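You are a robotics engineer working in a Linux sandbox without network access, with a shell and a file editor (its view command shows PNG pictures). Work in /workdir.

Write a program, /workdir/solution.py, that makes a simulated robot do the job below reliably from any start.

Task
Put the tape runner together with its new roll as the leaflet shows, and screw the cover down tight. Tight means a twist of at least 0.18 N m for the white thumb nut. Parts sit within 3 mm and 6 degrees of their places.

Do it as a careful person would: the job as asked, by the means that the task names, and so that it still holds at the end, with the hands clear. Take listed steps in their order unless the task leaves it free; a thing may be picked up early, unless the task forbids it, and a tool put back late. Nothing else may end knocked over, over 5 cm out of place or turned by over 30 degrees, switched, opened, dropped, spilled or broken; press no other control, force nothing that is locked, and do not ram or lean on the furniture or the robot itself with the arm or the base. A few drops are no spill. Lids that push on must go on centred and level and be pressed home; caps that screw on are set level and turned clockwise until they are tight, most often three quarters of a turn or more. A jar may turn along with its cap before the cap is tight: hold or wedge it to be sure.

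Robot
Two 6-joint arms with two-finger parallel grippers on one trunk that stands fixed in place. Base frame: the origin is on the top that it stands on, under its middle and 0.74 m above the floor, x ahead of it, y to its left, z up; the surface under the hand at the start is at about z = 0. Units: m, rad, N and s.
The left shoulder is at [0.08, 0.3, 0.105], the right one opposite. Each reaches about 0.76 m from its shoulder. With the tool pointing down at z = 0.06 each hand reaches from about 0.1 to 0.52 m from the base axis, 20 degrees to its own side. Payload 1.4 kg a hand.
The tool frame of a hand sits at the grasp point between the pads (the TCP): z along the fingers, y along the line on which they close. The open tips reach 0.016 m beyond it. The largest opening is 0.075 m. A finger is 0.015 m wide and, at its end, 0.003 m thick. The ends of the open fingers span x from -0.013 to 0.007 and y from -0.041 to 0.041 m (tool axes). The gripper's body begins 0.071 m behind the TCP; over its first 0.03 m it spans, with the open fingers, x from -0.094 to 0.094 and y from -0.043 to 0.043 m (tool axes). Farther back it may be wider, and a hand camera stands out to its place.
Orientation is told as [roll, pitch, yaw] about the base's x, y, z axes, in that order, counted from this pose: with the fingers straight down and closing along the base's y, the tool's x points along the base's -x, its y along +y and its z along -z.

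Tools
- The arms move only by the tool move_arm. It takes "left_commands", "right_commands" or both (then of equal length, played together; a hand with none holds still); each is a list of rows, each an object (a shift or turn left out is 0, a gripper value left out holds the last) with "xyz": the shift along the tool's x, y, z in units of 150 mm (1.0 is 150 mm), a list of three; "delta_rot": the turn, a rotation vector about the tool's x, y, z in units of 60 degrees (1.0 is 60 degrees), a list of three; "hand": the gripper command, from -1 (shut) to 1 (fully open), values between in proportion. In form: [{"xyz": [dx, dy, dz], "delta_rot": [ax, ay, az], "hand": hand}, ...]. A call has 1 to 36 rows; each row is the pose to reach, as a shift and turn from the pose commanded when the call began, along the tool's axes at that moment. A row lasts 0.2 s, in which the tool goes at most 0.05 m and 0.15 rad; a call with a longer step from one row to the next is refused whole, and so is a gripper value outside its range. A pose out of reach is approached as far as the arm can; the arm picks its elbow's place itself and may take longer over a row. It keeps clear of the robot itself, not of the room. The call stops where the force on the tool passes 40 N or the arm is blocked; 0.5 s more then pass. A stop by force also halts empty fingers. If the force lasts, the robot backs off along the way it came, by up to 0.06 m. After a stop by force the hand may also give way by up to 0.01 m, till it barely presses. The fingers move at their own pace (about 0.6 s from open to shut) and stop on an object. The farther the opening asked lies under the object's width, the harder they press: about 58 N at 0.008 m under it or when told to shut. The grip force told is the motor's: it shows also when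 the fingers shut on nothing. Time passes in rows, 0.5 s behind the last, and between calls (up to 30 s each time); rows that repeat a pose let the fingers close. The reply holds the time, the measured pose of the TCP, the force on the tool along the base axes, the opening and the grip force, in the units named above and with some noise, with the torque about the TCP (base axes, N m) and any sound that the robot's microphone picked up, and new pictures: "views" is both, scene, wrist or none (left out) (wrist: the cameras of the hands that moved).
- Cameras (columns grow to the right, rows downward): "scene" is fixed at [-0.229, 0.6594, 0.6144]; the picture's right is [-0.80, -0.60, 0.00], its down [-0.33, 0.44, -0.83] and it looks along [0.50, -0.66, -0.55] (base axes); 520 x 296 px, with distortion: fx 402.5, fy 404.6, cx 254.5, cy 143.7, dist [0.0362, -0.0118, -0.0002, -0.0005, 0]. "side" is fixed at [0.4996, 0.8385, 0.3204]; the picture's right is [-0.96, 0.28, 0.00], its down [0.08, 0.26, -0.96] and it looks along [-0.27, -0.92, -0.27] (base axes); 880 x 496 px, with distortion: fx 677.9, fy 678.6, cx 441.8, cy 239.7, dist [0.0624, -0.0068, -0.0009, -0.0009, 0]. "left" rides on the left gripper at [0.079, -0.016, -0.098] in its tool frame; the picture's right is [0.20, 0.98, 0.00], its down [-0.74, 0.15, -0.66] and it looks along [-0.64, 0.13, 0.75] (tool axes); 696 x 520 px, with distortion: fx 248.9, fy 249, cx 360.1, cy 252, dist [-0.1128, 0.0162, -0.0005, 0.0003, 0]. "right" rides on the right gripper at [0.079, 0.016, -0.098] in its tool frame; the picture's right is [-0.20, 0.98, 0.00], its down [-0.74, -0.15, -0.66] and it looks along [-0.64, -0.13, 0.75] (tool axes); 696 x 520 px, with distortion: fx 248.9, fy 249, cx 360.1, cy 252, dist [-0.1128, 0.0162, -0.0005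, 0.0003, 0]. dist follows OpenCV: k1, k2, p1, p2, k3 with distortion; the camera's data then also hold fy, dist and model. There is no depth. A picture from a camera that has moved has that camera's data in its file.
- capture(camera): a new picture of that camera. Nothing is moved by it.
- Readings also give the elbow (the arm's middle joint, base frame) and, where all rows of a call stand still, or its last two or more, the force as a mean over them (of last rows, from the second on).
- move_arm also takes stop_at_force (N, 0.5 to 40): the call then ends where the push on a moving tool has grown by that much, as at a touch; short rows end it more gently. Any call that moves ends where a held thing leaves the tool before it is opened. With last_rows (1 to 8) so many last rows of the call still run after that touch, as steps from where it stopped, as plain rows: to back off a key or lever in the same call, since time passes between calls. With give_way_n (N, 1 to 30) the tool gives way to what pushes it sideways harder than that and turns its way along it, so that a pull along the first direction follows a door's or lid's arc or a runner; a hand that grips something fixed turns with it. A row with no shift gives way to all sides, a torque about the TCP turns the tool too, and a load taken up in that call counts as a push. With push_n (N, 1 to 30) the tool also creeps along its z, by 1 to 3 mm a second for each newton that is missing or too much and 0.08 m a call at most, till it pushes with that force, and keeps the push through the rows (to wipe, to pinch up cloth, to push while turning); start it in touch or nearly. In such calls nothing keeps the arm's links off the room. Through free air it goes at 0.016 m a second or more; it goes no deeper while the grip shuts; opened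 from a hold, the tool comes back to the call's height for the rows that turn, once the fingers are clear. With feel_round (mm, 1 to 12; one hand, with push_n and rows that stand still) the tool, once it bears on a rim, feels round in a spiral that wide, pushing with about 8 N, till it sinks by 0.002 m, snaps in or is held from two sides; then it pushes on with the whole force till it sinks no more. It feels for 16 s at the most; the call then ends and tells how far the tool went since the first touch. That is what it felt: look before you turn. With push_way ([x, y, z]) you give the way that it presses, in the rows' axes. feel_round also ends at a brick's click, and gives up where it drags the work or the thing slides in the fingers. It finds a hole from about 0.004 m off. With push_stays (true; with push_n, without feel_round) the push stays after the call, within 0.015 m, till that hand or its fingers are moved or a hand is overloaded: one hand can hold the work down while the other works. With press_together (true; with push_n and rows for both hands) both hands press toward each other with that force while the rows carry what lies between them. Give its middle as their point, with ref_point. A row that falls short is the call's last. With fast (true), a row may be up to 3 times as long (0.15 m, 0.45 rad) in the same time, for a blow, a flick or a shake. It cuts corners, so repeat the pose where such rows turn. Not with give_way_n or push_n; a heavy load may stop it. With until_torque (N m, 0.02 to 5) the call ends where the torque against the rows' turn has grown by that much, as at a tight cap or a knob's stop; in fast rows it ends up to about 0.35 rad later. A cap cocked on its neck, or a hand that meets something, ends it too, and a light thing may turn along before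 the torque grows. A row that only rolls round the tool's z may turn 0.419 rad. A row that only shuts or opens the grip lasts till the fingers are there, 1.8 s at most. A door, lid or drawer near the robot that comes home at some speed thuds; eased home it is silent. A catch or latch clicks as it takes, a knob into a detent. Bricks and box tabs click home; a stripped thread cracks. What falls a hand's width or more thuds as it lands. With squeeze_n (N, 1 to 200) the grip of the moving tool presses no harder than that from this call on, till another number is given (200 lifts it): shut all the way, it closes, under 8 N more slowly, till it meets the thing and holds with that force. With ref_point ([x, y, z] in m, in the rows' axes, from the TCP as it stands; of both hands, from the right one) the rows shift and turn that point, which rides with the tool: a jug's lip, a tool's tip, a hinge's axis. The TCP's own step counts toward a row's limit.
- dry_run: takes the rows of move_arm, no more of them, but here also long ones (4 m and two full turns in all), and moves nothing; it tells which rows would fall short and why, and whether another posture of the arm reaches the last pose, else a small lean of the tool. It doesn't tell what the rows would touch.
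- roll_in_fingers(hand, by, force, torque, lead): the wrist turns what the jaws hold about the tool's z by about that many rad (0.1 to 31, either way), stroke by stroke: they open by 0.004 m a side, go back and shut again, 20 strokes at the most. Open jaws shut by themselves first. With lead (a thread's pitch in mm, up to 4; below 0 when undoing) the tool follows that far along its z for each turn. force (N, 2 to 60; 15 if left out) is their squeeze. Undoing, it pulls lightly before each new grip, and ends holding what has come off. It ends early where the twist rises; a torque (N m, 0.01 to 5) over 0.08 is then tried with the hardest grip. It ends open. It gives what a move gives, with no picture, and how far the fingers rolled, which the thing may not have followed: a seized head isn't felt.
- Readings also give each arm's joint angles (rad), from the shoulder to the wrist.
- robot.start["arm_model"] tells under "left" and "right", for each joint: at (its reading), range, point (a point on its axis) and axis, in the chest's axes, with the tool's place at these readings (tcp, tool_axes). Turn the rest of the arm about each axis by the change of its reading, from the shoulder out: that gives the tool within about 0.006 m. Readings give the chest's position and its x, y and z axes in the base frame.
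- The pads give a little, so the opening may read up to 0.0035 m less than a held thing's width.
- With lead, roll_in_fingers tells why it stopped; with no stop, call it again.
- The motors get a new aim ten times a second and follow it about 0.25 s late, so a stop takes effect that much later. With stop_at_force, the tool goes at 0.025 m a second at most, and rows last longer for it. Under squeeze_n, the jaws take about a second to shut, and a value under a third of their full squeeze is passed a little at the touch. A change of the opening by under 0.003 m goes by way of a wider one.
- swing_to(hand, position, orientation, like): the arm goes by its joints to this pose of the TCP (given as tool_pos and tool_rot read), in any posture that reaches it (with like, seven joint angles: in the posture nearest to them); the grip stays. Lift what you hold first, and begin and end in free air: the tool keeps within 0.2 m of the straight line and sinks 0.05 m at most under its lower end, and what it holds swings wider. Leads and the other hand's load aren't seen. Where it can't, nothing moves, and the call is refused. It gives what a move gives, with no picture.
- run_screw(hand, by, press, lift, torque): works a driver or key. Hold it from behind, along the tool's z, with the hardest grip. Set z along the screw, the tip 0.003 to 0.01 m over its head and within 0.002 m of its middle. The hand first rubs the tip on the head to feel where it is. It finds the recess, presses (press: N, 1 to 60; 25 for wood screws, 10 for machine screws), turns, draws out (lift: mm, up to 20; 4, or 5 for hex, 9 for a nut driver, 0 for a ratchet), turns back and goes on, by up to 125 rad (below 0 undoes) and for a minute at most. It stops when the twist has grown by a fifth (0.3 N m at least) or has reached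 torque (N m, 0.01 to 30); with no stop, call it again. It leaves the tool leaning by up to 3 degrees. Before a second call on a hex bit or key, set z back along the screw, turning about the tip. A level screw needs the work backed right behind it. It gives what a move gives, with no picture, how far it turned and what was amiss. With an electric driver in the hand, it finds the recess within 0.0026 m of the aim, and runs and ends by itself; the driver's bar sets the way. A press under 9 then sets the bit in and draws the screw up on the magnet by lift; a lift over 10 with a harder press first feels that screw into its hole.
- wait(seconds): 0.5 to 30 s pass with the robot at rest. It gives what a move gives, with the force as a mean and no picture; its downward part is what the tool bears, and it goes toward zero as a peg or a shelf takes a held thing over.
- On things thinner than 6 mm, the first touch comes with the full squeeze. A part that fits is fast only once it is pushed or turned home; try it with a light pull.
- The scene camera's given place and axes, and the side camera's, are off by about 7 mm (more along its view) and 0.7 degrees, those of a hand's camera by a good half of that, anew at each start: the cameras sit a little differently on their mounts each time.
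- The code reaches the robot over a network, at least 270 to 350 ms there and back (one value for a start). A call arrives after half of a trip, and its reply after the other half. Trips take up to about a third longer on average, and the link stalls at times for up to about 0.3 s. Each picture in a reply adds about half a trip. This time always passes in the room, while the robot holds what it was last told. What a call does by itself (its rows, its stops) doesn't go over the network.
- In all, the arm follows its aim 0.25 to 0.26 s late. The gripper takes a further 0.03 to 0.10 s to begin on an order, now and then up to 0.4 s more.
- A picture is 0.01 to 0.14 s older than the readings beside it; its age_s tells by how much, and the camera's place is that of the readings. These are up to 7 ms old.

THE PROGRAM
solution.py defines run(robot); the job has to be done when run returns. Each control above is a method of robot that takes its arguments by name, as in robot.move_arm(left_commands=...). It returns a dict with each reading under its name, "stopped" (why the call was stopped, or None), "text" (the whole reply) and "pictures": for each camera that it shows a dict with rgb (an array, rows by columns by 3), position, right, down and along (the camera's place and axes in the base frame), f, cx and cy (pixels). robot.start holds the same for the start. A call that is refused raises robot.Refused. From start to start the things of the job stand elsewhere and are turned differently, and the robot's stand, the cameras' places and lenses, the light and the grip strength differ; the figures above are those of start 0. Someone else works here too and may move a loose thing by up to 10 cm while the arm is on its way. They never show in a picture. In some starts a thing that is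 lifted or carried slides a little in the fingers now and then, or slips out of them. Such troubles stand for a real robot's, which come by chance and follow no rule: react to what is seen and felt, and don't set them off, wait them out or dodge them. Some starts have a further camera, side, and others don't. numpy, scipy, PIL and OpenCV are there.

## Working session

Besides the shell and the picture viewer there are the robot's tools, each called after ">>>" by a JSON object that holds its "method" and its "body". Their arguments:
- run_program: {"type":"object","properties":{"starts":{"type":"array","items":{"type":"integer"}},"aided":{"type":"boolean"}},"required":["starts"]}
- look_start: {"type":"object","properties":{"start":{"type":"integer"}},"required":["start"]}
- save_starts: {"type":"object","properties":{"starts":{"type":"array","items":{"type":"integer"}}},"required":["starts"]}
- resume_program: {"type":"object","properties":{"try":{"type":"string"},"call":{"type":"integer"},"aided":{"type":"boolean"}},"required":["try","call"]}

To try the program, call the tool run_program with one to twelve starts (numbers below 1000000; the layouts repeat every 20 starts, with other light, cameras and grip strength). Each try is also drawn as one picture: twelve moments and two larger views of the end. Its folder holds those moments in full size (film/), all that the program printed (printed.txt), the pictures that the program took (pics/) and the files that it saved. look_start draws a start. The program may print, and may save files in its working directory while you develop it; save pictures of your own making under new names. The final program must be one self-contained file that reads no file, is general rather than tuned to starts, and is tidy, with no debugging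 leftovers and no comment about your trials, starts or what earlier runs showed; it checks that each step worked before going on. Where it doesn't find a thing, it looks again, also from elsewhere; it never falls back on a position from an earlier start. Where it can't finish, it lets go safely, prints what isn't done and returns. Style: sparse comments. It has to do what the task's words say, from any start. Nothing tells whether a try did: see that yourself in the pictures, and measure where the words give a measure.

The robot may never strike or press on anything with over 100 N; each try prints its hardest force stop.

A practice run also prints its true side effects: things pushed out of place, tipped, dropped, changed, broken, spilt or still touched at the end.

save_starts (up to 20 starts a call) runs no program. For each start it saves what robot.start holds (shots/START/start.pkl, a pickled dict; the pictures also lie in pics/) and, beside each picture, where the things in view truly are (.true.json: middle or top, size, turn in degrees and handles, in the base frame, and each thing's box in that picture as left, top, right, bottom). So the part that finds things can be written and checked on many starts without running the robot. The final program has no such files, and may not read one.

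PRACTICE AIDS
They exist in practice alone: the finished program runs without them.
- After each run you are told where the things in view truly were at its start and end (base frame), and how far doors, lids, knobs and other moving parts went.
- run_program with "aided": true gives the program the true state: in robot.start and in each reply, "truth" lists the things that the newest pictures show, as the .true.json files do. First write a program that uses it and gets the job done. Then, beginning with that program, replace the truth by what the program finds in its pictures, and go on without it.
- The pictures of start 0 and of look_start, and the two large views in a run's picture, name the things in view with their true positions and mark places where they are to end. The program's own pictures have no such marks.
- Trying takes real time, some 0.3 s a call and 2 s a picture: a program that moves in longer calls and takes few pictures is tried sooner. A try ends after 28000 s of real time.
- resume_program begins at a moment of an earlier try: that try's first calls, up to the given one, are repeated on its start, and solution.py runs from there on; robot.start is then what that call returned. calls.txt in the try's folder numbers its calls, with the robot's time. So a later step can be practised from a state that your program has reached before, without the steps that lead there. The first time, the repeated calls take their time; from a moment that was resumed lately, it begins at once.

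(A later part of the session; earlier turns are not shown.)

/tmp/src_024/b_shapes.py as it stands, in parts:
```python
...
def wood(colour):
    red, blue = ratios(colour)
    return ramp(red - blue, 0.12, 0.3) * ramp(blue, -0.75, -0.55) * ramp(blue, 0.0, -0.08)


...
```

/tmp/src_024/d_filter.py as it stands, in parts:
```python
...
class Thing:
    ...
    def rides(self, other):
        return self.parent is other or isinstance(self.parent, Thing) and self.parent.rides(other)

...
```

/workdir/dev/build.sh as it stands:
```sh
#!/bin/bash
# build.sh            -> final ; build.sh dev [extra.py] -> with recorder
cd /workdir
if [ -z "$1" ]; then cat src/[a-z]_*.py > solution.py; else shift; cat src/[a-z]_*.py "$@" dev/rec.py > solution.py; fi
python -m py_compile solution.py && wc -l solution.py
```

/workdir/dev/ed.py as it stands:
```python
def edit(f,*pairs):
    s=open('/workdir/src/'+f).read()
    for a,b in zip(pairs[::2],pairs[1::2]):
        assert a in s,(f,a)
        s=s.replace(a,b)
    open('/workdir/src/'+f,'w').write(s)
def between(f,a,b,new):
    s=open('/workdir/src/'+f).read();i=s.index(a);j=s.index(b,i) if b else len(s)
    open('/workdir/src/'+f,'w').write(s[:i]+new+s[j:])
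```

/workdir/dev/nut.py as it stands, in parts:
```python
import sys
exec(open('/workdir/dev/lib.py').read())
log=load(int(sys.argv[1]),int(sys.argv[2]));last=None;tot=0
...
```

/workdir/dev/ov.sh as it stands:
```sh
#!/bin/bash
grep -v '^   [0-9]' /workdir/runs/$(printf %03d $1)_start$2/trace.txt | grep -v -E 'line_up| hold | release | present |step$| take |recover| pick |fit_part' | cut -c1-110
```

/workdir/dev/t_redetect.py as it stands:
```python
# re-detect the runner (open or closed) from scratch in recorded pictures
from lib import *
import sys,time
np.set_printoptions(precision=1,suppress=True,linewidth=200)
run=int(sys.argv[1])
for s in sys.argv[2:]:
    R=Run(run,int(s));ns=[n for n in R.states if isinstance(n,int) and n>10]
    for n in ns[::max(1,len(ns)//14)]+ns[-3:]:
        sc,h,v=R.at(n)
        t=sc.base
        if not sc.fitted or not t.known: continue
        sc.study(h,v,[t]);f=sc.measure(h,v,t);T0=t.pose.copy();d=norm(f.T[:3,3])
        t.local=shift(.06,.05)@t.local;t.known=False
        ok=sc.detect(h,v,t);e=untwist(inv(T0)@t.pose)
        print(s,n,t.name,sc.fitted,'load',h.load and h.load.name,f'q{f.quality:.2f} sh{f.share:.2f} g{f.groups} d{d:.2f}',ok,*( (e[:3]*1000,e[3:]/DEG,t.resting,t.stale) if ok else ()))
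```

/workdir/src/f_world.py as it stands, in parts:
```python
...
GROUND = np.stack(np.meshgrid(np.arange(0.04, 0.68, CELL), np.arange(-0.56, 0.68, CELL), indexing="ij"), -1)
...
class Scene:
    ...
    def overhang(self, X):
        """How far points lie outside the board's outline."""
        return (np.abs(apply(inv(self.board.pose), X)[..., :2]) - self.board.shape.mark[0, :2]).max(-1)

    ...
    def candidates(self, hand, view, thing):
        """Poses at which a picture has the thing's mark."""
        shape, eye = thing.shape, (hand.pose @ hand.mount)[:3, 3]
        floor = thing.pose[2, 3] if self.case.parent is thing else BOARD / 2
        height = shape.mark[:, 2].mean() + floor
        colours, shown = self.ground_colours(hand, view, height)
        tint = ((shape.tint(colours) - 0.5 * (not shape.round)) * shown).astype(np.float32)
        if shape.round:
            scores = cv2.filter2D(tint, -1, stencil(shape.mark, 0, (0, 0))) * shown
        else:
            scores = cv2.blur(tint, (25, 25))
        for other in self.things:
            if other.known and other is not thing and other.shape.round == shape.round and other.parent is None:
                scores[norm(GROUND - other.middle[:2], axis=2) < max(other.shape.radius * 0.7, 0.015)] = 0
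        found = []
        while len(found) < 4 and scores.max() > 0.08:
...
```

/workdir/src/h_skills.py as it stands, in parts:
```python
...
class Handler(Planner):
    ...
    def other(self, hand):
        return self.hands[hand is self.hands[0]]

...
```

```bash
cd /workdir/dev; export OMP_NUM_THREADS=1; cat > /tmp/e.py <<'E'
import sys;sys.path.insert(0,'/workdir/dev')
from ed import *
edit('f_world.py','''        tint = ((shape.tint(colours) - 0.5 * (not shape.round)) * shown).astype(np.float32)
''','''        tint = shape.tint(colours)
        if any(other.rides(thing) for other in self.things):
            on_board = self.overhang(np.dstack([GROUND, 0 * tint])) < -0.012
            tint = np.maximum(tint, 0.8 * on_board * (1 - wood(colours)))
        tint = ((tint - 0.5 * (not shape.round)) * shown).astype(np.float32)
''')
E
python /tmp/e.py; python t_redetect.py 24 66 62 > /tmp/o1 & python t_redetect.py 24 69 67 > /tmp/o2; wait; cat /tmp/o1 /tmp/o2 | grep -v 'load cover' | grep -v 'sh0.[0-3]'
```

```text
66 54 case 1 load large wheel q0.97 sh0.77 g2 d0.18 True [-0.1  0.2 -0.2] [-0. -0. -0.] True False
66 75 case 2 load None q0.93 sh0.91 g2 d0.19 True [ 0.1  0.3 -0.2] [-0.  0. -0.] True False
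66 92 case 3 load tape roll q0.97 sh0.66 g2 d0.16 True [ 0.1 -0.  -0.3] [-0.   0.   0.2] True False
66 114 case 4 load guide roller q0.92 sh0.61 g2 d0.23 False
66 133 case 5 load nose roller q0.98 sh0.51 g1 d0.25 False
66 171 cover 7 load None q0.90 sh0.58 g2 d0.24 True [-1.6 -0.8 -0.4] [-0.2 -0.1  0.5] True False
66 191 cover 8 load None q0.98 sh0.73 g2 d0.19 True [-0.2  0.  -0.2] [ 0.  -0.1  0.1] True False
66 238 cover 8 load None q0.97 sh0.70 g2 d0.17 True [-0.1  0.  -0.2] [ 0.  -0.3 -0. ] True False
66 292 cover 8 load None q0.97 sh0.68 g2 d0.17 True [-0.1  0.1 -0.2] [ 0.1 -0.3 -0. ] True False
66 373 cover 8 load None q0.99 sh1.00 g2 d0.24 True [-0. -0. -0.] [-0.  0. -0.] False False
62 60 case 1 load None q0.99 sh0.76 g2 d0.18 True [-0.2  0.  -0.2] [ 0. -0. -0.] True False
62 77 case 2 load None q0.96 sh0.93 g2 d0.21 True [ 0.3  0.3 -0.2] [-0. -0.  0.] True False
62 90 case 3 load tape roll q1.00 sh0.73 g2 d0.19 True [ 0.1 -0.  -0.2] [-0.  -0.1  0.1] True False
62 105 case 4 load None q0.88 sh0.62 g2 d0.26 True [ 0.3 -0.2 -0.4] [ 0.  -0.1  0.2] True False
62 136 case 5 load nose roller q0.99 sh0.55 g2 d0.24 True [ 0.1  0.2 -0.1] [-0.1  0.  -0.1] True False
62 180 cover 7 load thumb nut q0.98 sh0.84 g2 d0.18 True [-0.1 -0.2 -0.1] [-0. -0.  0.] True False
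62 208 cover 8 load None q0.99 sh0.66 g2 d0.18 True [-0.1 -0.2 -0.2] [-0.2 -0.  -0. ] True False
62 251 cover 8 load None q0.99 sh0.65 g2 d0.18 True [-0.  -0.1 -0.2] [-0.1 -0.1 -0. ] True False
62 295 cover 8 load None q0.07 sh0.61 g2 d0.18 True [-0.3  0.4 -0.3] [ -0.   -0.1 -33.5] True False
62 316 cover 8 load None q0.99 sh0.79 g2 d0.20 True [-0.  -0.1  0. ] [-0.   0.   0.1] True False
62 319 cover 8 load None q0.95 sh0.70 g2 d0.17 True [-0.1 -0.3  0.1] [0.  0.  0.1] True False
62 328 cover 8 load None q0.99 sh0.78 g2 d0.21 True [-0.  -0.1  0.1] [ 0.   0.1 -0. ] True False
69 62 case 1 load large wheel q0.95 sh0.78 g2 d0.20 True [ 0.1 -0.  -0.3] [-0.  -0.   0.1] True False
69 89 case 2 load None q0.97 sh0.94 g2 d0.18 True [-0.   0.1 -0.3] [-0.   0.   0.1] True False
69 111 case 3 load tape roll q0.96 sh0.67 g2 d0.16 True [-0.2  0.2 -0.3] [-0.1  0.   0.1] True False
69 136 case 4 load guide roller q0.88 sh0.62 g2 d0.23 False
69 163 case 6 load None q0.92 sh0.42 g2 d0.22 False
67 72 case 2 load spool q0.99 sh0.75 g2 d0.16 True [ 0.1  0.  -0.2] [-0.1  0.1  0. ] True False
67 88 case 2 load spool q0.98 sh0.83 g2 d0.15 True [-0.   0.1 -0.2] [-0.1  0.1  0. ] True False
67 107 case 3 load tape roll q0.99 sh0.64 g1 d0.17 False
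67 128 case 4 load guide roller q0.98 sh0.73 g2 d0.23 True [-0.1 -0.4 -0.2] [-0.1  0.1  0.1] True False
67 193 case 6 load None q0.83 sh0.64 g2 d0.33 True [-1.6 -0.6 -1.1] [ 1.1 -0.1 -0.2] False True
67 232 cover 7 load thumb nut q0.98 sh0.72 g2 d0.17 True [ 0.1  0.3 -0.2] [-0.2 -0.  -0.2] True False
67 275 cover 8 load None q0.99 sh0.76 g2 d0.17 True [-0.1 -0.  -0.2] [-0.1  0.  -0. ] True False
67 328 cover 8 load None q0.99 sh0.72 g2 d0.17 True [-0.1  0.  -0.2] [-0.1  0.  -0.1] True False
67 371 cover 8 load None q0.99 sh0.72 g2 d0.19 True [-0.   0.  -0.1] [-0. -0. -0.] True False
67 371 cover 8 load None q0.99 sh0.72 g2 d0.19 True [-0.   0.  -0.1] [-0. -0. -0.] True False
67 374 cover 8 load None q0.98 sh0.67 g2 d0.17 True [-0. -0. -0.] [-0.1 -0.  -0.1] True False
67 383 cover 8 load None q0.99 sh0.74 g2 d0.20 True [-0.  0. -0.] [-0.1 -0.  -0. ] True False
```

```bash
cd /workdir; dev/build.sh dev
```

```text
2238 solution.py
```

>>> {"method": "run_program", "body": {"starts": [66,69,75,70,72,78,79], "aided": true}}

```text
start 66: the program ran to its end; ended at 719 s after 366 calls; force stops 0; side effects: none; picture: runs/025_start66/film.png
truly, at the start (base frame, m): tape runner case middle [0.205, 0.052, 0.031], turned 8.0 degrees; large drive wheel middle [0.366, 0.253, 0.021], turned -118.0 degrees; small drive wheel middle [0.501, -0.164, 0.021], turned 169.0 degrees; new tape roll middle [0.244, 0.239, 0.016], turned 46.0 degrees; red winding spool middle [0.426, 0.163, 0.016], turned -70.0 degrees; black nose roller middle [0.348, -0.066, 0.018], turned 1.0 degrees; green guide roller middle [0.385, -0.2, 0.018], turned -50.0 degrees; tape runner cover middle [0.315, -0.347, 0.023], turned -8.0 degrees; white thumb nut middle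 [0.3, -0.113, 0.015], turned -128.0 degrees; runner project board middle [0.375, 0.0, 0.004], turned -90.0 degrees; leaflet middle [0.635, -0.01, 0.133], turned -90.0 degrees
truly, at the end (base frame, m): tape runner case middle [0.299, 0.029, 0.033], turned 52.0 degrees; large drive wheel middle [0.326, 0.064, 0.026], turned -157.0 degrees; small drive wheel middle [0.295, 0.024, 0.026], turned -168.0 degrees; new tape roll middle [0.325, 0.064, 0.026], turned -51.0 degrees; red winding spool middle [0.295, 0.025, 0.026], turned 178.0 degrees; black nose roller middle [0.249, -0.035, 0.023], turned 7.0 degrees; green guide roller middle [0.266, -0.005, 0.023], turned -27.0 degrees; tape runner cover middle [0.299, 0.029, 0.035], turned 53.0 degrees; white thumb nut middle [0.325, 0.064, 0.051], turned -161.0 degrees; runner project board middle [0.375, 0.0, 0.004], turned -90.0 degrees
Setback: the right hand was stopped: stopped in row 12 (right hand): the held thing left the tool; the commanded pose is now the measured one.
The cover has slipped out.
Setback: the right hand was stopped: stopped in row 8 (right hand): the held thing left the tool; the commanded pose is now the measured one.
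The cover has slipped out.
The thumb nut takes 0.38 N m more than in running down.
The tape runner is put together and its cover is screwed down tight.
calls 366 pics 101 cpu 44

start 69: the program ran to its end; ended at 367 s after 208 calls; force stops 0; side effects: none; picture: runs/025_start69/film.png
truly, at the start (base frame, m): tape runner case middle [0.225, 0.055, 0.033], turned 15.0 degrees; large drive wheel middle [0.434, 0.206, 0.021], turned 4.0 degrees; small drive wheel middle [0.357, 0.191, 0.021], turned 5.0 degrees; new tape roll middle [0.242, 0.289, 0.016], turned 24.0 degrees; red winding spool middle [0.33, 0.245, 0.016], turned -132.0 degrees; black nose roller middle [0.271, 0.172, 0.018], turned 39.0 degrees; green guide roller middle [0.427, -0.113, 0.018], turned -13.0 degrees; tape runner cover middle [0.439, 0.014, 0.031], turned 75.0 degrees; white thumb nut middle [0.223, -0.218, 0.012], turned 7.0 degrees; runner project board middle [0.363, 0.088, 0.004], turned -88.0 degrees; leaflet middle [0.632, 0.108, 0.133], turned -90.0 degrees
truly, at the end (base frame, m): tape runner case middle [0.293, 0.005, 0.033], turned 60.0 degrees; large drive wheel middle [0.315, 0.042, 0.026], turned -26.0 degrees; small drive wheel middle [0.289, -0.001, 0.026], turned -39.0 degrees; new tape roll middle [0.315, 0.042, 0.026], turned -82.0 degrees; red winding spool middle [0.289, -0.001, 0.026], turned -179.0 degrees; black nose roller middle [0.253, -0.065, 0.023], turned -53.0 degrees; green guide roller middle [0.266, -0.033, 0.023], turned 15.0 degrees; tape runner cover middle [0.293, 0.004, 0.036], turned 60.0 degrees; white thumb nut middle [0.223, -0.218, 0.011], turned 7.0 degrees; runner project board middle [0.363, 0.088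, 0.004], turned -88.0 degrees
Setback: the left hand was stopped: stopped in row 13 (left hand): the held thing left the tool; the commanded pose is now the measured one.
The case has slipped out.
Setback: there is no way to get on.
Setback: there is no way to get on.
Setback: there is no way to get on.
Setback: there is no way to get on.
Setback: there is no way to get on.
Setback: there is no way to get on.
Setback: there is no way to get on.
Setback: there is no way to get on.
Not done: fitting the thumb nut, tightening the thumb nut
calls 208 pics 74 cpu 55

start 75: the program ran to its end; ended at 435 s after 219 calls; force stops 0; side effects: none; picture: runs/025_start75/film.png
truly, at the start (base frame, m): tape runner case middle [0.161, -0.012, 0.031], turned -93.0 degrees; large drive wheel middle [0.486, 0.354, 0.013], turned -49.0 degrees; small drive wheel middle [0.421, 0.117, 0.021], turned -165.0 degrees; new tape roll middle [0.345, 0.055, 0.016], turned -79.0 degrees; red winding spool middle [0.291, 0.155, 0.016], turned 86.0 degrees; black nose roller middle [0.164, -0.138, 0.009], turned -94.0 degrees; green guide roller middle [0.257, -0.003, 0.018], turned -110.0 degrees; tape runner cover middle [0.28, -0.241, 0.031], turned 80.0 degrees; white thumb nut middle [0.174, -0.249, 0.012], turned -125.0 degrees; runner project board middle [0.322, 0.024, 0.004], turned -89.0 degrees; leaflet middle [0.59, 0.039, 0.133], turned -89.0 degrees
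truly, at the end (base frame, m): tape runner case middle [0.283, -0.071, 0.033], turned -160.0 degrees; large drive wheel middle [0.242, -0.086, 0.026], turned -120.0 degrees; small drive wheel middle [0.29, -0.069, 0.026], turned 169.0 degrees; new tape roll middle [0.242, -0.087, 0.026], turned -178.0 degrees; red winding spool middle [0.29, -0.068, 0.026], turned -14.0 degrees; black nose roller middle [0.36, -0.043, 0.023], turned 104.0 degrees; green guide roller middle [0.329, -0.06, 0.023], turned -134.0 degrees; tape runner cover middle [0.283, -0.071, 0.036], turned -160.0 degrees; white thumb nut middle [0.174, -0.249, 0.011], turned -126.0 degrees; runner project board middle [0.322, 0.024, 0.004], turned -89.0 degrees
Setback: no clear way for the left hand.
Setback: no clear way for the right hand.
Setback: no clear way for the left hand.
Setback: no clear way for the left hand.
Setback: no clear way for the left hand.
Setback: there is no way to get on.
Setback: there is no way to get on.
Setback: there is no way to get on.
Setback: there is no way to get on.
Setback: there is no way to get on.
Setback: there is no way to get on.
Setback: there is no way to get on.
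Setback: there is no way to get on.
Not done: fitting the thumb nut, tightening the thumb nut
calls 219 pics 74 cpu 70

start 70: the program ran to its end; ended at 952 s after 699 calls; force stops 0; side effects: none; picture: runs/025_start70/film.png
truly, at the start (base frame, m): tape runner case middle [0.236, 0.106, 0.033], turned -110.0 degrees; large drive wheel middle [0.36, 0.194, 0.021], turned -94.0 degrees; small drive wheel middle [0.247, 0.305, 0.021], turned 7.0 degrees; new tape roll middle [0.421, 0.317, 0.016], turned 166.0 degrees; red winding spool middle [0.462, 0.19, 0.016], turned -79.0 degrees; black nose roller middle [0.3, -0.208, 0.018], turned -72.0 degrees; green guide roller middle [0.474, -0.256, 0.01], turned 103.0 degrees; tape runner cover middle [0.419, -0.082, 0.031], turned 171.0 degrees; white thumb nut middle [0.269, -0.067, 0.015], turned -105.0 degrees; runner project board middle [0.37, 0.09, 0.004], turned -90.0 degrees; leaflet middle [0.641, 0.048, 0.133], turned -89.0 degrees
truly, at the end (base frame, m): tape runner case middle [0.323, 0.061, 0.033], turned 139.0 degrees; large drive wheel middle [0.291, 0.09, 0.026], turned -105.0 degrees; small drive wheel middle [0.328, 0.057, 0.026], turned -50.0 degrees; new tape roll middle [0.291, 0.089, 0.026], turned 125.0 degrees; red winding spool middle [0.328, 0.056, 0.026], turned -166.0 degrees; black nose roller middle [0.385, 0.009, 0.023], turned -37.0 degrees; green guide roller middle [0.356, 0.028, 0.023], turned 150.0 degrees; tape runner cover middle [0.334, -0.297, 0.023], turned 139.0 degrees; white thumb nut middle [0.269, -0.067, 0.015], turned -105.0 degrees; runner project board middle [0.37, 0.09, 0.004], turned -90.0 degrees
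Not done: fitting the cover, fitting the thumb nut, tightening the thumb nut
calls 699 pics 259 cpu 75

start 72: the program ran to its end; ended at 675 s after 338 calls; force stops 0; side effects: none; picture: runs/025_start72/film.png
truly, at the start (base frame, m): tape runner case middle [0.23, -0.002, 0.033], turned -61.0 degrees; large drive wheel middle [0.435, 0.04, 0.021], turned -123.0 degrees; small drive wheel middle [0.339, 0.347, 0.013], turned -35.0 degrees; new tape roll middle [0.379, -0.072, 0.016], turned 98.0 degrees; red winding spool middle [0.342, 0.13, 0.016], turned 110.0 degrees; black nose roller middle [0.265, -0.359, 0.01], turned -47.0 degrees; green guide roller middle [0.231, -0.302, 0.018], turned 134.0 degrees; tape runner cover middle [0.434, -0.267, 0.031], turned 66.0 degrees; white thumb nut middle [0.479, -0.124, 0.015], turned -52.0 degrees; runner project board middle [0.37, -0.01, 0.004], turned -90.0 degrees; leaflet middle [0.628, -0.007, 0.133], turned -90.0 degrees
truly, at the end (base frame, m): tape runner case middle [0.262, 0.023, 0.033], turned 77.0 degrees; large drive wheel middle [0.271, 0.066, 0.026], turned -136.0 degrees; small drive wheel middle [0.26, 0.017, 0.026], turned -92.0 degrees; new tape roll middle [0.272, 0.066, 0.026], turned -169.0 degrees; red winding spool middle [0.26, 0.017, 0.026], turned 68.0 degrees; black nose roller middle [0.244, -0.057, 0.023], turned 60.0 degrees; green guide roller middle [0.247, -0.021, 0.023], turned -148.0 degrees; tape runner cover middle [0.261, 0.024, 0.035], turned 77.0 degrees; white thumb nut middle [0.271, 0.065, 0.051], turned -53.0 degrees; runner project board middle [0.369, -0.01, 0.004], turned -90.0 degrees
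The thumb nut takes 0.34 N m more than in running down.
The tape runner is put together and its cover is screwed down tight.
calls 338 pics 96 cpu 45

start 78: the program ran to its end; ended at 634 s after 328 calls; force stops 0; side effects: none; picture: runs/025_start78/film.png
truly, at the start (base frame, m): tape runner case middle [0.33, -0.002, 0.033], turned -90.0 degrees; large drive wheel middle [0.347, 0.329, 0.013], turned -63.0 degrees; small drive wheel middle [0.248, -0.106, 0.021], turned 167.0 degrees; new tape roll middle [0.47, 0.228, 0.016], turned 159.0 degrees; red winding spool middle [0.461, 0.144, 0.016], turned -10.0 degrees; black nose roller middle [0.202, 0.028, 0.01], turned 124.0 degrees; green guide roller middle [0.226, -0.052, 0.018], turned -8.0 degrees; tape runner cover middle [0.445, -0.121, 0.031], turned -90.0 degrees; white thumb nut middle [0.426, -0.255, 0.015], turned -138.0 degrees; runner project board middle [0.37, -0.01, 0.004], turned -90.0 degrees; leaflet middle [0.635, -0.01, 0.133], turned -90.0 degrees
truly, at the end (base frame, m): tape runner case middle [0.33, -0.011, 0.033], turned -100.0 degrees; large drive wheel middle [0.323, -0.053, 0.026], turned -133.0 degrees; small drive wheel middle [0.332, -0.004, 0.026], turned 96.0 degrees; new tape roll middle [0.324, -0.054, 0.026], turned 117.0 degrees; red winding spool middle [0.332, -0.003, 0.026], turned -50.0 degrees; black nose roller middle [0.345, 0.07, 0.023], turned 69.0 degrees; green guide roller middle [0.344, 0.035, 0.023], turned 11.0 degrees; tape runner cover middle [0.331, -0.01, 0.035], turned -100.0 degrees; white thumb nut middle [0.323, -0.053, 0.051], turned -140.0 degrees; runner project board middle [0.37, -0.01, 0.004], turned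 -90.0 degrees
The thumb nut takes 0.32 N m more than in running down.
The tape runner is put together and its cover is screwed down tight.
calls 328 pics 90 cpu 35

start 79: the program ran to its end; ended at 677 s after 349 calls; force stops 0; side effects: none; picture: runs/025_start79/film.png
truly, at the start (base frame, m): tape runner case middle [0.417, 0.193, 0.033], turned 97.0 degrees; large drive wheel middle [0.458, 0.424, 0.021], turned -86.0 degrees; small drive wheel middle [0.441, 0.344, 0.021], turned -98.0 degrees; new tape roll middle [0.342, 0.521, 0.008], turned -108.0 degrees; red winding spool middle [0.352, 0.061, 0.016], turned -102.0 degrees; black nose roller middle [0.274, 0.26, 0.018], turned -9.0 degrees; green guide roller middle [0.142, 0.174, 0.01], turned -12.0 degrees; tape runner cover middle [0.401, -0.099, 0.031], turned -72.0 degrees; white thumb nut middle [0.485, 0.045, 0.015], turned -85.0 degrees; runner project board middle [0.37, 0.14, 0.004], turned -90.0 degrees; leaflet middle [0.633, 0.223, 0.133], turned -90.0 degrees
truly, at the end (base frame, m): tape runner case middle [0.277, -0.025, 0.033], turned -85.0 degrees; large drive wheel middle [0.282, -0.068, 0.026], turned -170.0 degrees; small drive wheel middle [0.276, -0.018, 0.026], turned -153.0 degrees; new tape roll middle [0.282, -0.068, 0.026], turned 152.0 degrees; red winding spool middle [0.276, -0.017, 0.026], turned -127.0 degrees; black nose roller middle [0.269, 0.056, 0.023], turned -94.0 degrees; green guide roller middle [0.278, 0.022, 0.023], turned -66.0 degrees; tape runner cover middle [0.277, -0.025, 0.035], turned -84.0 degrees; white thumb nut middle [0.281, -0.068, 0.051], turned -142.0 degrees; runner project board middle [0.37,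 0.14, 0.004], turned -90.0 degrees; leaflet middle [0.633, 0.223, 0.133], turned -90.0 degrees
The thumb nut takes 0.32 N m more than in running down.
The tape runner is put together and its cover is screwed down tight.
calls 349 pics 105 cpu 38
```

```bash
cd /workdir/dev; ./ov.sh 25 70 | head -70; ./ov.sh 25 75 | head -70; ./ov.sh 25 66
```

```text
#0 survey
#8 take_case
   plan case cost2.4 left pitch 0->0 yaw 10->-100 to [292.  88.   8.] 1.2s
#16 put_down left .
#22 take_part small wheel
   plan small wheel cost1.0 left pitch -0->-0 yaw 26->-29 to [332.  55.  13.] 1.1s
#45 take_part large wheel
   plan large wheel cost0.9 left pitch -0->0 yaw -20->-30 to [294.  88.  14.] 1.1s
#63 take_part spool
   plan spool cost1.4 left pitch -0->-0 yaw 43->-42 to [332.  55.  18.] 1.0s
#84 take_part tape roll
   plan tape roll cost1.2 left pitch -0->-0 yaw 4->-36 to [294.  88.  18.] 0.9s
#109 take_part guide roller
   plan guide roller cost2.2 right pitch 8->8 yaw 105->-55 to [360.  25.  13.] 0.6s
#133 take_part nose roller
   plan nose roller cost1.5 right pitch -8->-8 yaw 22->58 to [390.   7.  13.] 1.3s
#149 take_part cover
   plan cover none
   plan cover cost1.9 right pitch -16->-16 yaw -10->-11 to [ 292. -292.    0.] 0.1s
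#158 put_down right .
#164 take_part cover
   plan cover none
   plan cover cost1.0 right pitch 0->0 yaw -11->-41 to [ 302. -272.    0.] 0.0s
#171 put_down right .
#177 take_part cover
   plan cover none
   plan cover cost0.9 right pitch 0->0 yaw -40->-41 to [ 302. -272.    0.] 0.0s
#185 put_down right .
#191 take_part cover
   plan cover none
   plan cover cost0.9 right pitch 0->0 yaw -41->-41 to [ 302. -272.    0.] 0.1s
#198 put_down right .
#204 take_part cover
   plan cover none
   plan cover cost0.9 right pitch 0->0 yaw -41->-41 to [ 302. -272.    0.] 0.0s
#212 put_down right .
#218 take_part cover
   plan cover none
   plan cover cost0.9 right pitch 0->0 yaw -41->-41 to [ 302. -272.    0.] 0.0s
#225 put_down right .
#231 take_part cover
   plan cover none
   plan cover cost0.9 right pitch 0->0 yaw -41->-41 to [ 302. -272.    0.] 0.1s
#238 put_down right .
#244 take_part cover
   plan cover none
   plan cover cost0.9 right pitch 0->0 yaw -41->-41 to [ 302. -272.    0.] 0.0s
#253 put_down right .
#259 take_part cover
   plan cover none
   plan cover cost0.9 right pitch 0->0 yaw -41->-41 to [ 302. -272.    0.] 0.0s
#266 put_down right .
#272 take_part cover
   plan cover none
   plan cover cost0.9 right pitch -0->0 yaw -41->-41 to [ 302. -272.    0.] 0.0s
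#280 put_down right .
#286 take_part cover
   plan cover none
   plan cover cost0.9 right pitch 0->0 yaw -41->-41 to [ 302. -272.    0.] 0.1s
#294 put_down right .
#300 take_part cover
   plan cover none
   plan cover cost0.9 right pitch 0->0 yaw -41->-41 to [ 302. -272.    0.] 0.0s
#308 put_down right .
#314 take_part cover
   plan cover none
   plan cover cost0.9 right pitch 0->0 yaw -41->-41 to [ 302. -272.    0.] 0.0s
#322 put_down right .
#328 take_part cover
   plan cover none
#0 survey
#8 take_case
   plan case cost3.1 left pitch 1->0 yaw -93->20 to [336. -65.   8.] 1.5s
#18 put_down left .
Setback: no clear way for the left hand.
#21 put_down left .
#27 take_part small wheel
   plan small wheel cost1.2 left pitch -8->-8 yaw -33->-58 to [289. -77.  13.] 1.2s
#50 take_part large wheel
   plan large wheel cost2.0 left pitch 8->8 yaw -101->-170 to [241. -94.  14.] 0.5s
#70 take_part spool
   plan spool cost1.5 left pitch -0->0 yaw -40->-140 to [288. -77.  18.] 1.4s
#87 take_part tape roll
   plan tape roll cost1.4 left pitch -0->0 yaw -48->-148 to [241. -94.  18.] 2.0s
#112 take_part guide roller
   plan guide roller cost1.1 right pitch 0->-0 yaw 65->40 to [327. -68.  13.] 2.5s
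#131 take_part nose roller
   plan nose roller none
   plan nose roller none
   plan nose roller cost3.4 right pitch 38->-36 yaw 175->72 to [234.  97.  10.] 0.9s
   plan nose roller cost10.8 right pitch 0->0 yaw -5->31 to [201.  45.  17.] 0.4s
Setback: no clear way for the right hand.
#133 take_part nose roller
   plan nose roller none
   plan nose roller none
   plan nose roller cost3.6 left pitch 38->-36 yaw 175->-48 to [283.  77.  10.] 0.8s
   plan nose roller cost10.8 right pitch 0->0 yaw -5->31 to [201.  45.  17.] 0.4s
#143 put_down left .
Setback: no clear way for the left hand.
#146 put_down left .
Setback: no clear way for the left hand.
#149 put_down left .
Setback: no clear way for the left hand.
#152 put_down left .
#158 take_part nose roller
   plan nose roller cost1.1 left pitch -8->-8 yaw -95->-61 to [358. -52.  13.] 2.3s
#178 take_part cover
   plan cover cost1.3 right pitch 0->0 yaw -100->20 to [240. -95.  14.] 0.1s
#202 take_part thumb nut
   plan thumb nut none
   plan thumb nut none
#202 clear . . thumb nut
Setback: there is no way to get on.
#204 take_part thumb nut
   plan thumb nut none
   plan thumb nut none
#204 clear . . thumb nut
Setback: there is no way to get on.
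#206 take_part thumb nut
   plan thumb nut none
   plan thumb nut none
#206 clear . . thumb nut
Setback: there is no way to get on.
#208 take_part thumb nut
   plan thumb nut none
   plan thumb nut none
#208 clear . . thumb nut
Setback: there is no way to get on.
#210 take_part thumb nut
   plan thumb nut none
   plan thumb nut none
#210 clear . . thumb nut
Setback: there is no way to get on.
#212 take_part thumb nut
   plan thumb nut none
   plan thumb nut none
#212 clear . . thumb nut
Setback: there is no way to get on.
#214 take_part thumb nut
   plan thumb nut none
#0 survey
#8 take_case
   plan case cost1.8 left pitch -4->0 yaw -53->-0 to [317.  38.   8.] 1.3s
#17 put_down left .
#23 take_part small wheel
   plan small wheel cost1.3 right pitch -8->-8 yaw 21->51 to [308.  14.  13.] 0.8s
#46 take_part large wheel
   plan large wheel cost1.1 left pitch -0->-0 yaw -12->-42 to [333.  58.  13.] 1.0s
#68 take_part spool
   plan spool cost1.4 left pitch -0->-0 yaw 11->-34 to [308.  15.  18.] 0.9s
#85 take_part tape roll
   plan tape roll cost1.3 left pitch 0->-0 yaw 10->-80 to [333.  58.  18.] 1.1s
#110 take_part guide roller
   plan guide roller cost1.1 right pitch -0->-0 yaw 25->55 to [283. -18.  13.] 1.0s
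#130 take_part nose roller
   plan nose roller cost0.8 right pitch -0->-0 yaw 41->56 to [270. -51.  13.] 2.0s
#147 take_part cover
   plan cover cost1.2 right pitch -0->-0 yaw -8->60 to [333.  58.  14.] 0.0s
Setback: the right hand was stopped: stopped in row 12 (right hand): the held thing left the tool; the command
The cover has slipped out.
#161 take_part cover
   plan cover cost1.1 right pitch -0->-0 yaw 5->60 to [333.  58.  14.] 0.0s
Setback: the right hand was stopped: stopped in row 8 (right hand): the held thing left the tool; the commande
The cover has slipped out.
#176 take_part cover
   plan cover cost1.0 right pitch -0->-0 yaw 5->60 to [333.  58.  14.] 0.0s
#197 take_part thumb nut
   plan thumb nut cost1.5 right pitch -8->-8 yaw 31->46 to [333.  58.  50.] 1.9s
#217 tighten
#295 snug left .
#306 snug left .
#318 snug left .
#330 snug left .
#342 snug left .
#354 snug left .
The thumb nut takes 0.38 N m more than in running down.
#365 stand_clear
The tape runner is put together and its cover is screwed down tight.
```

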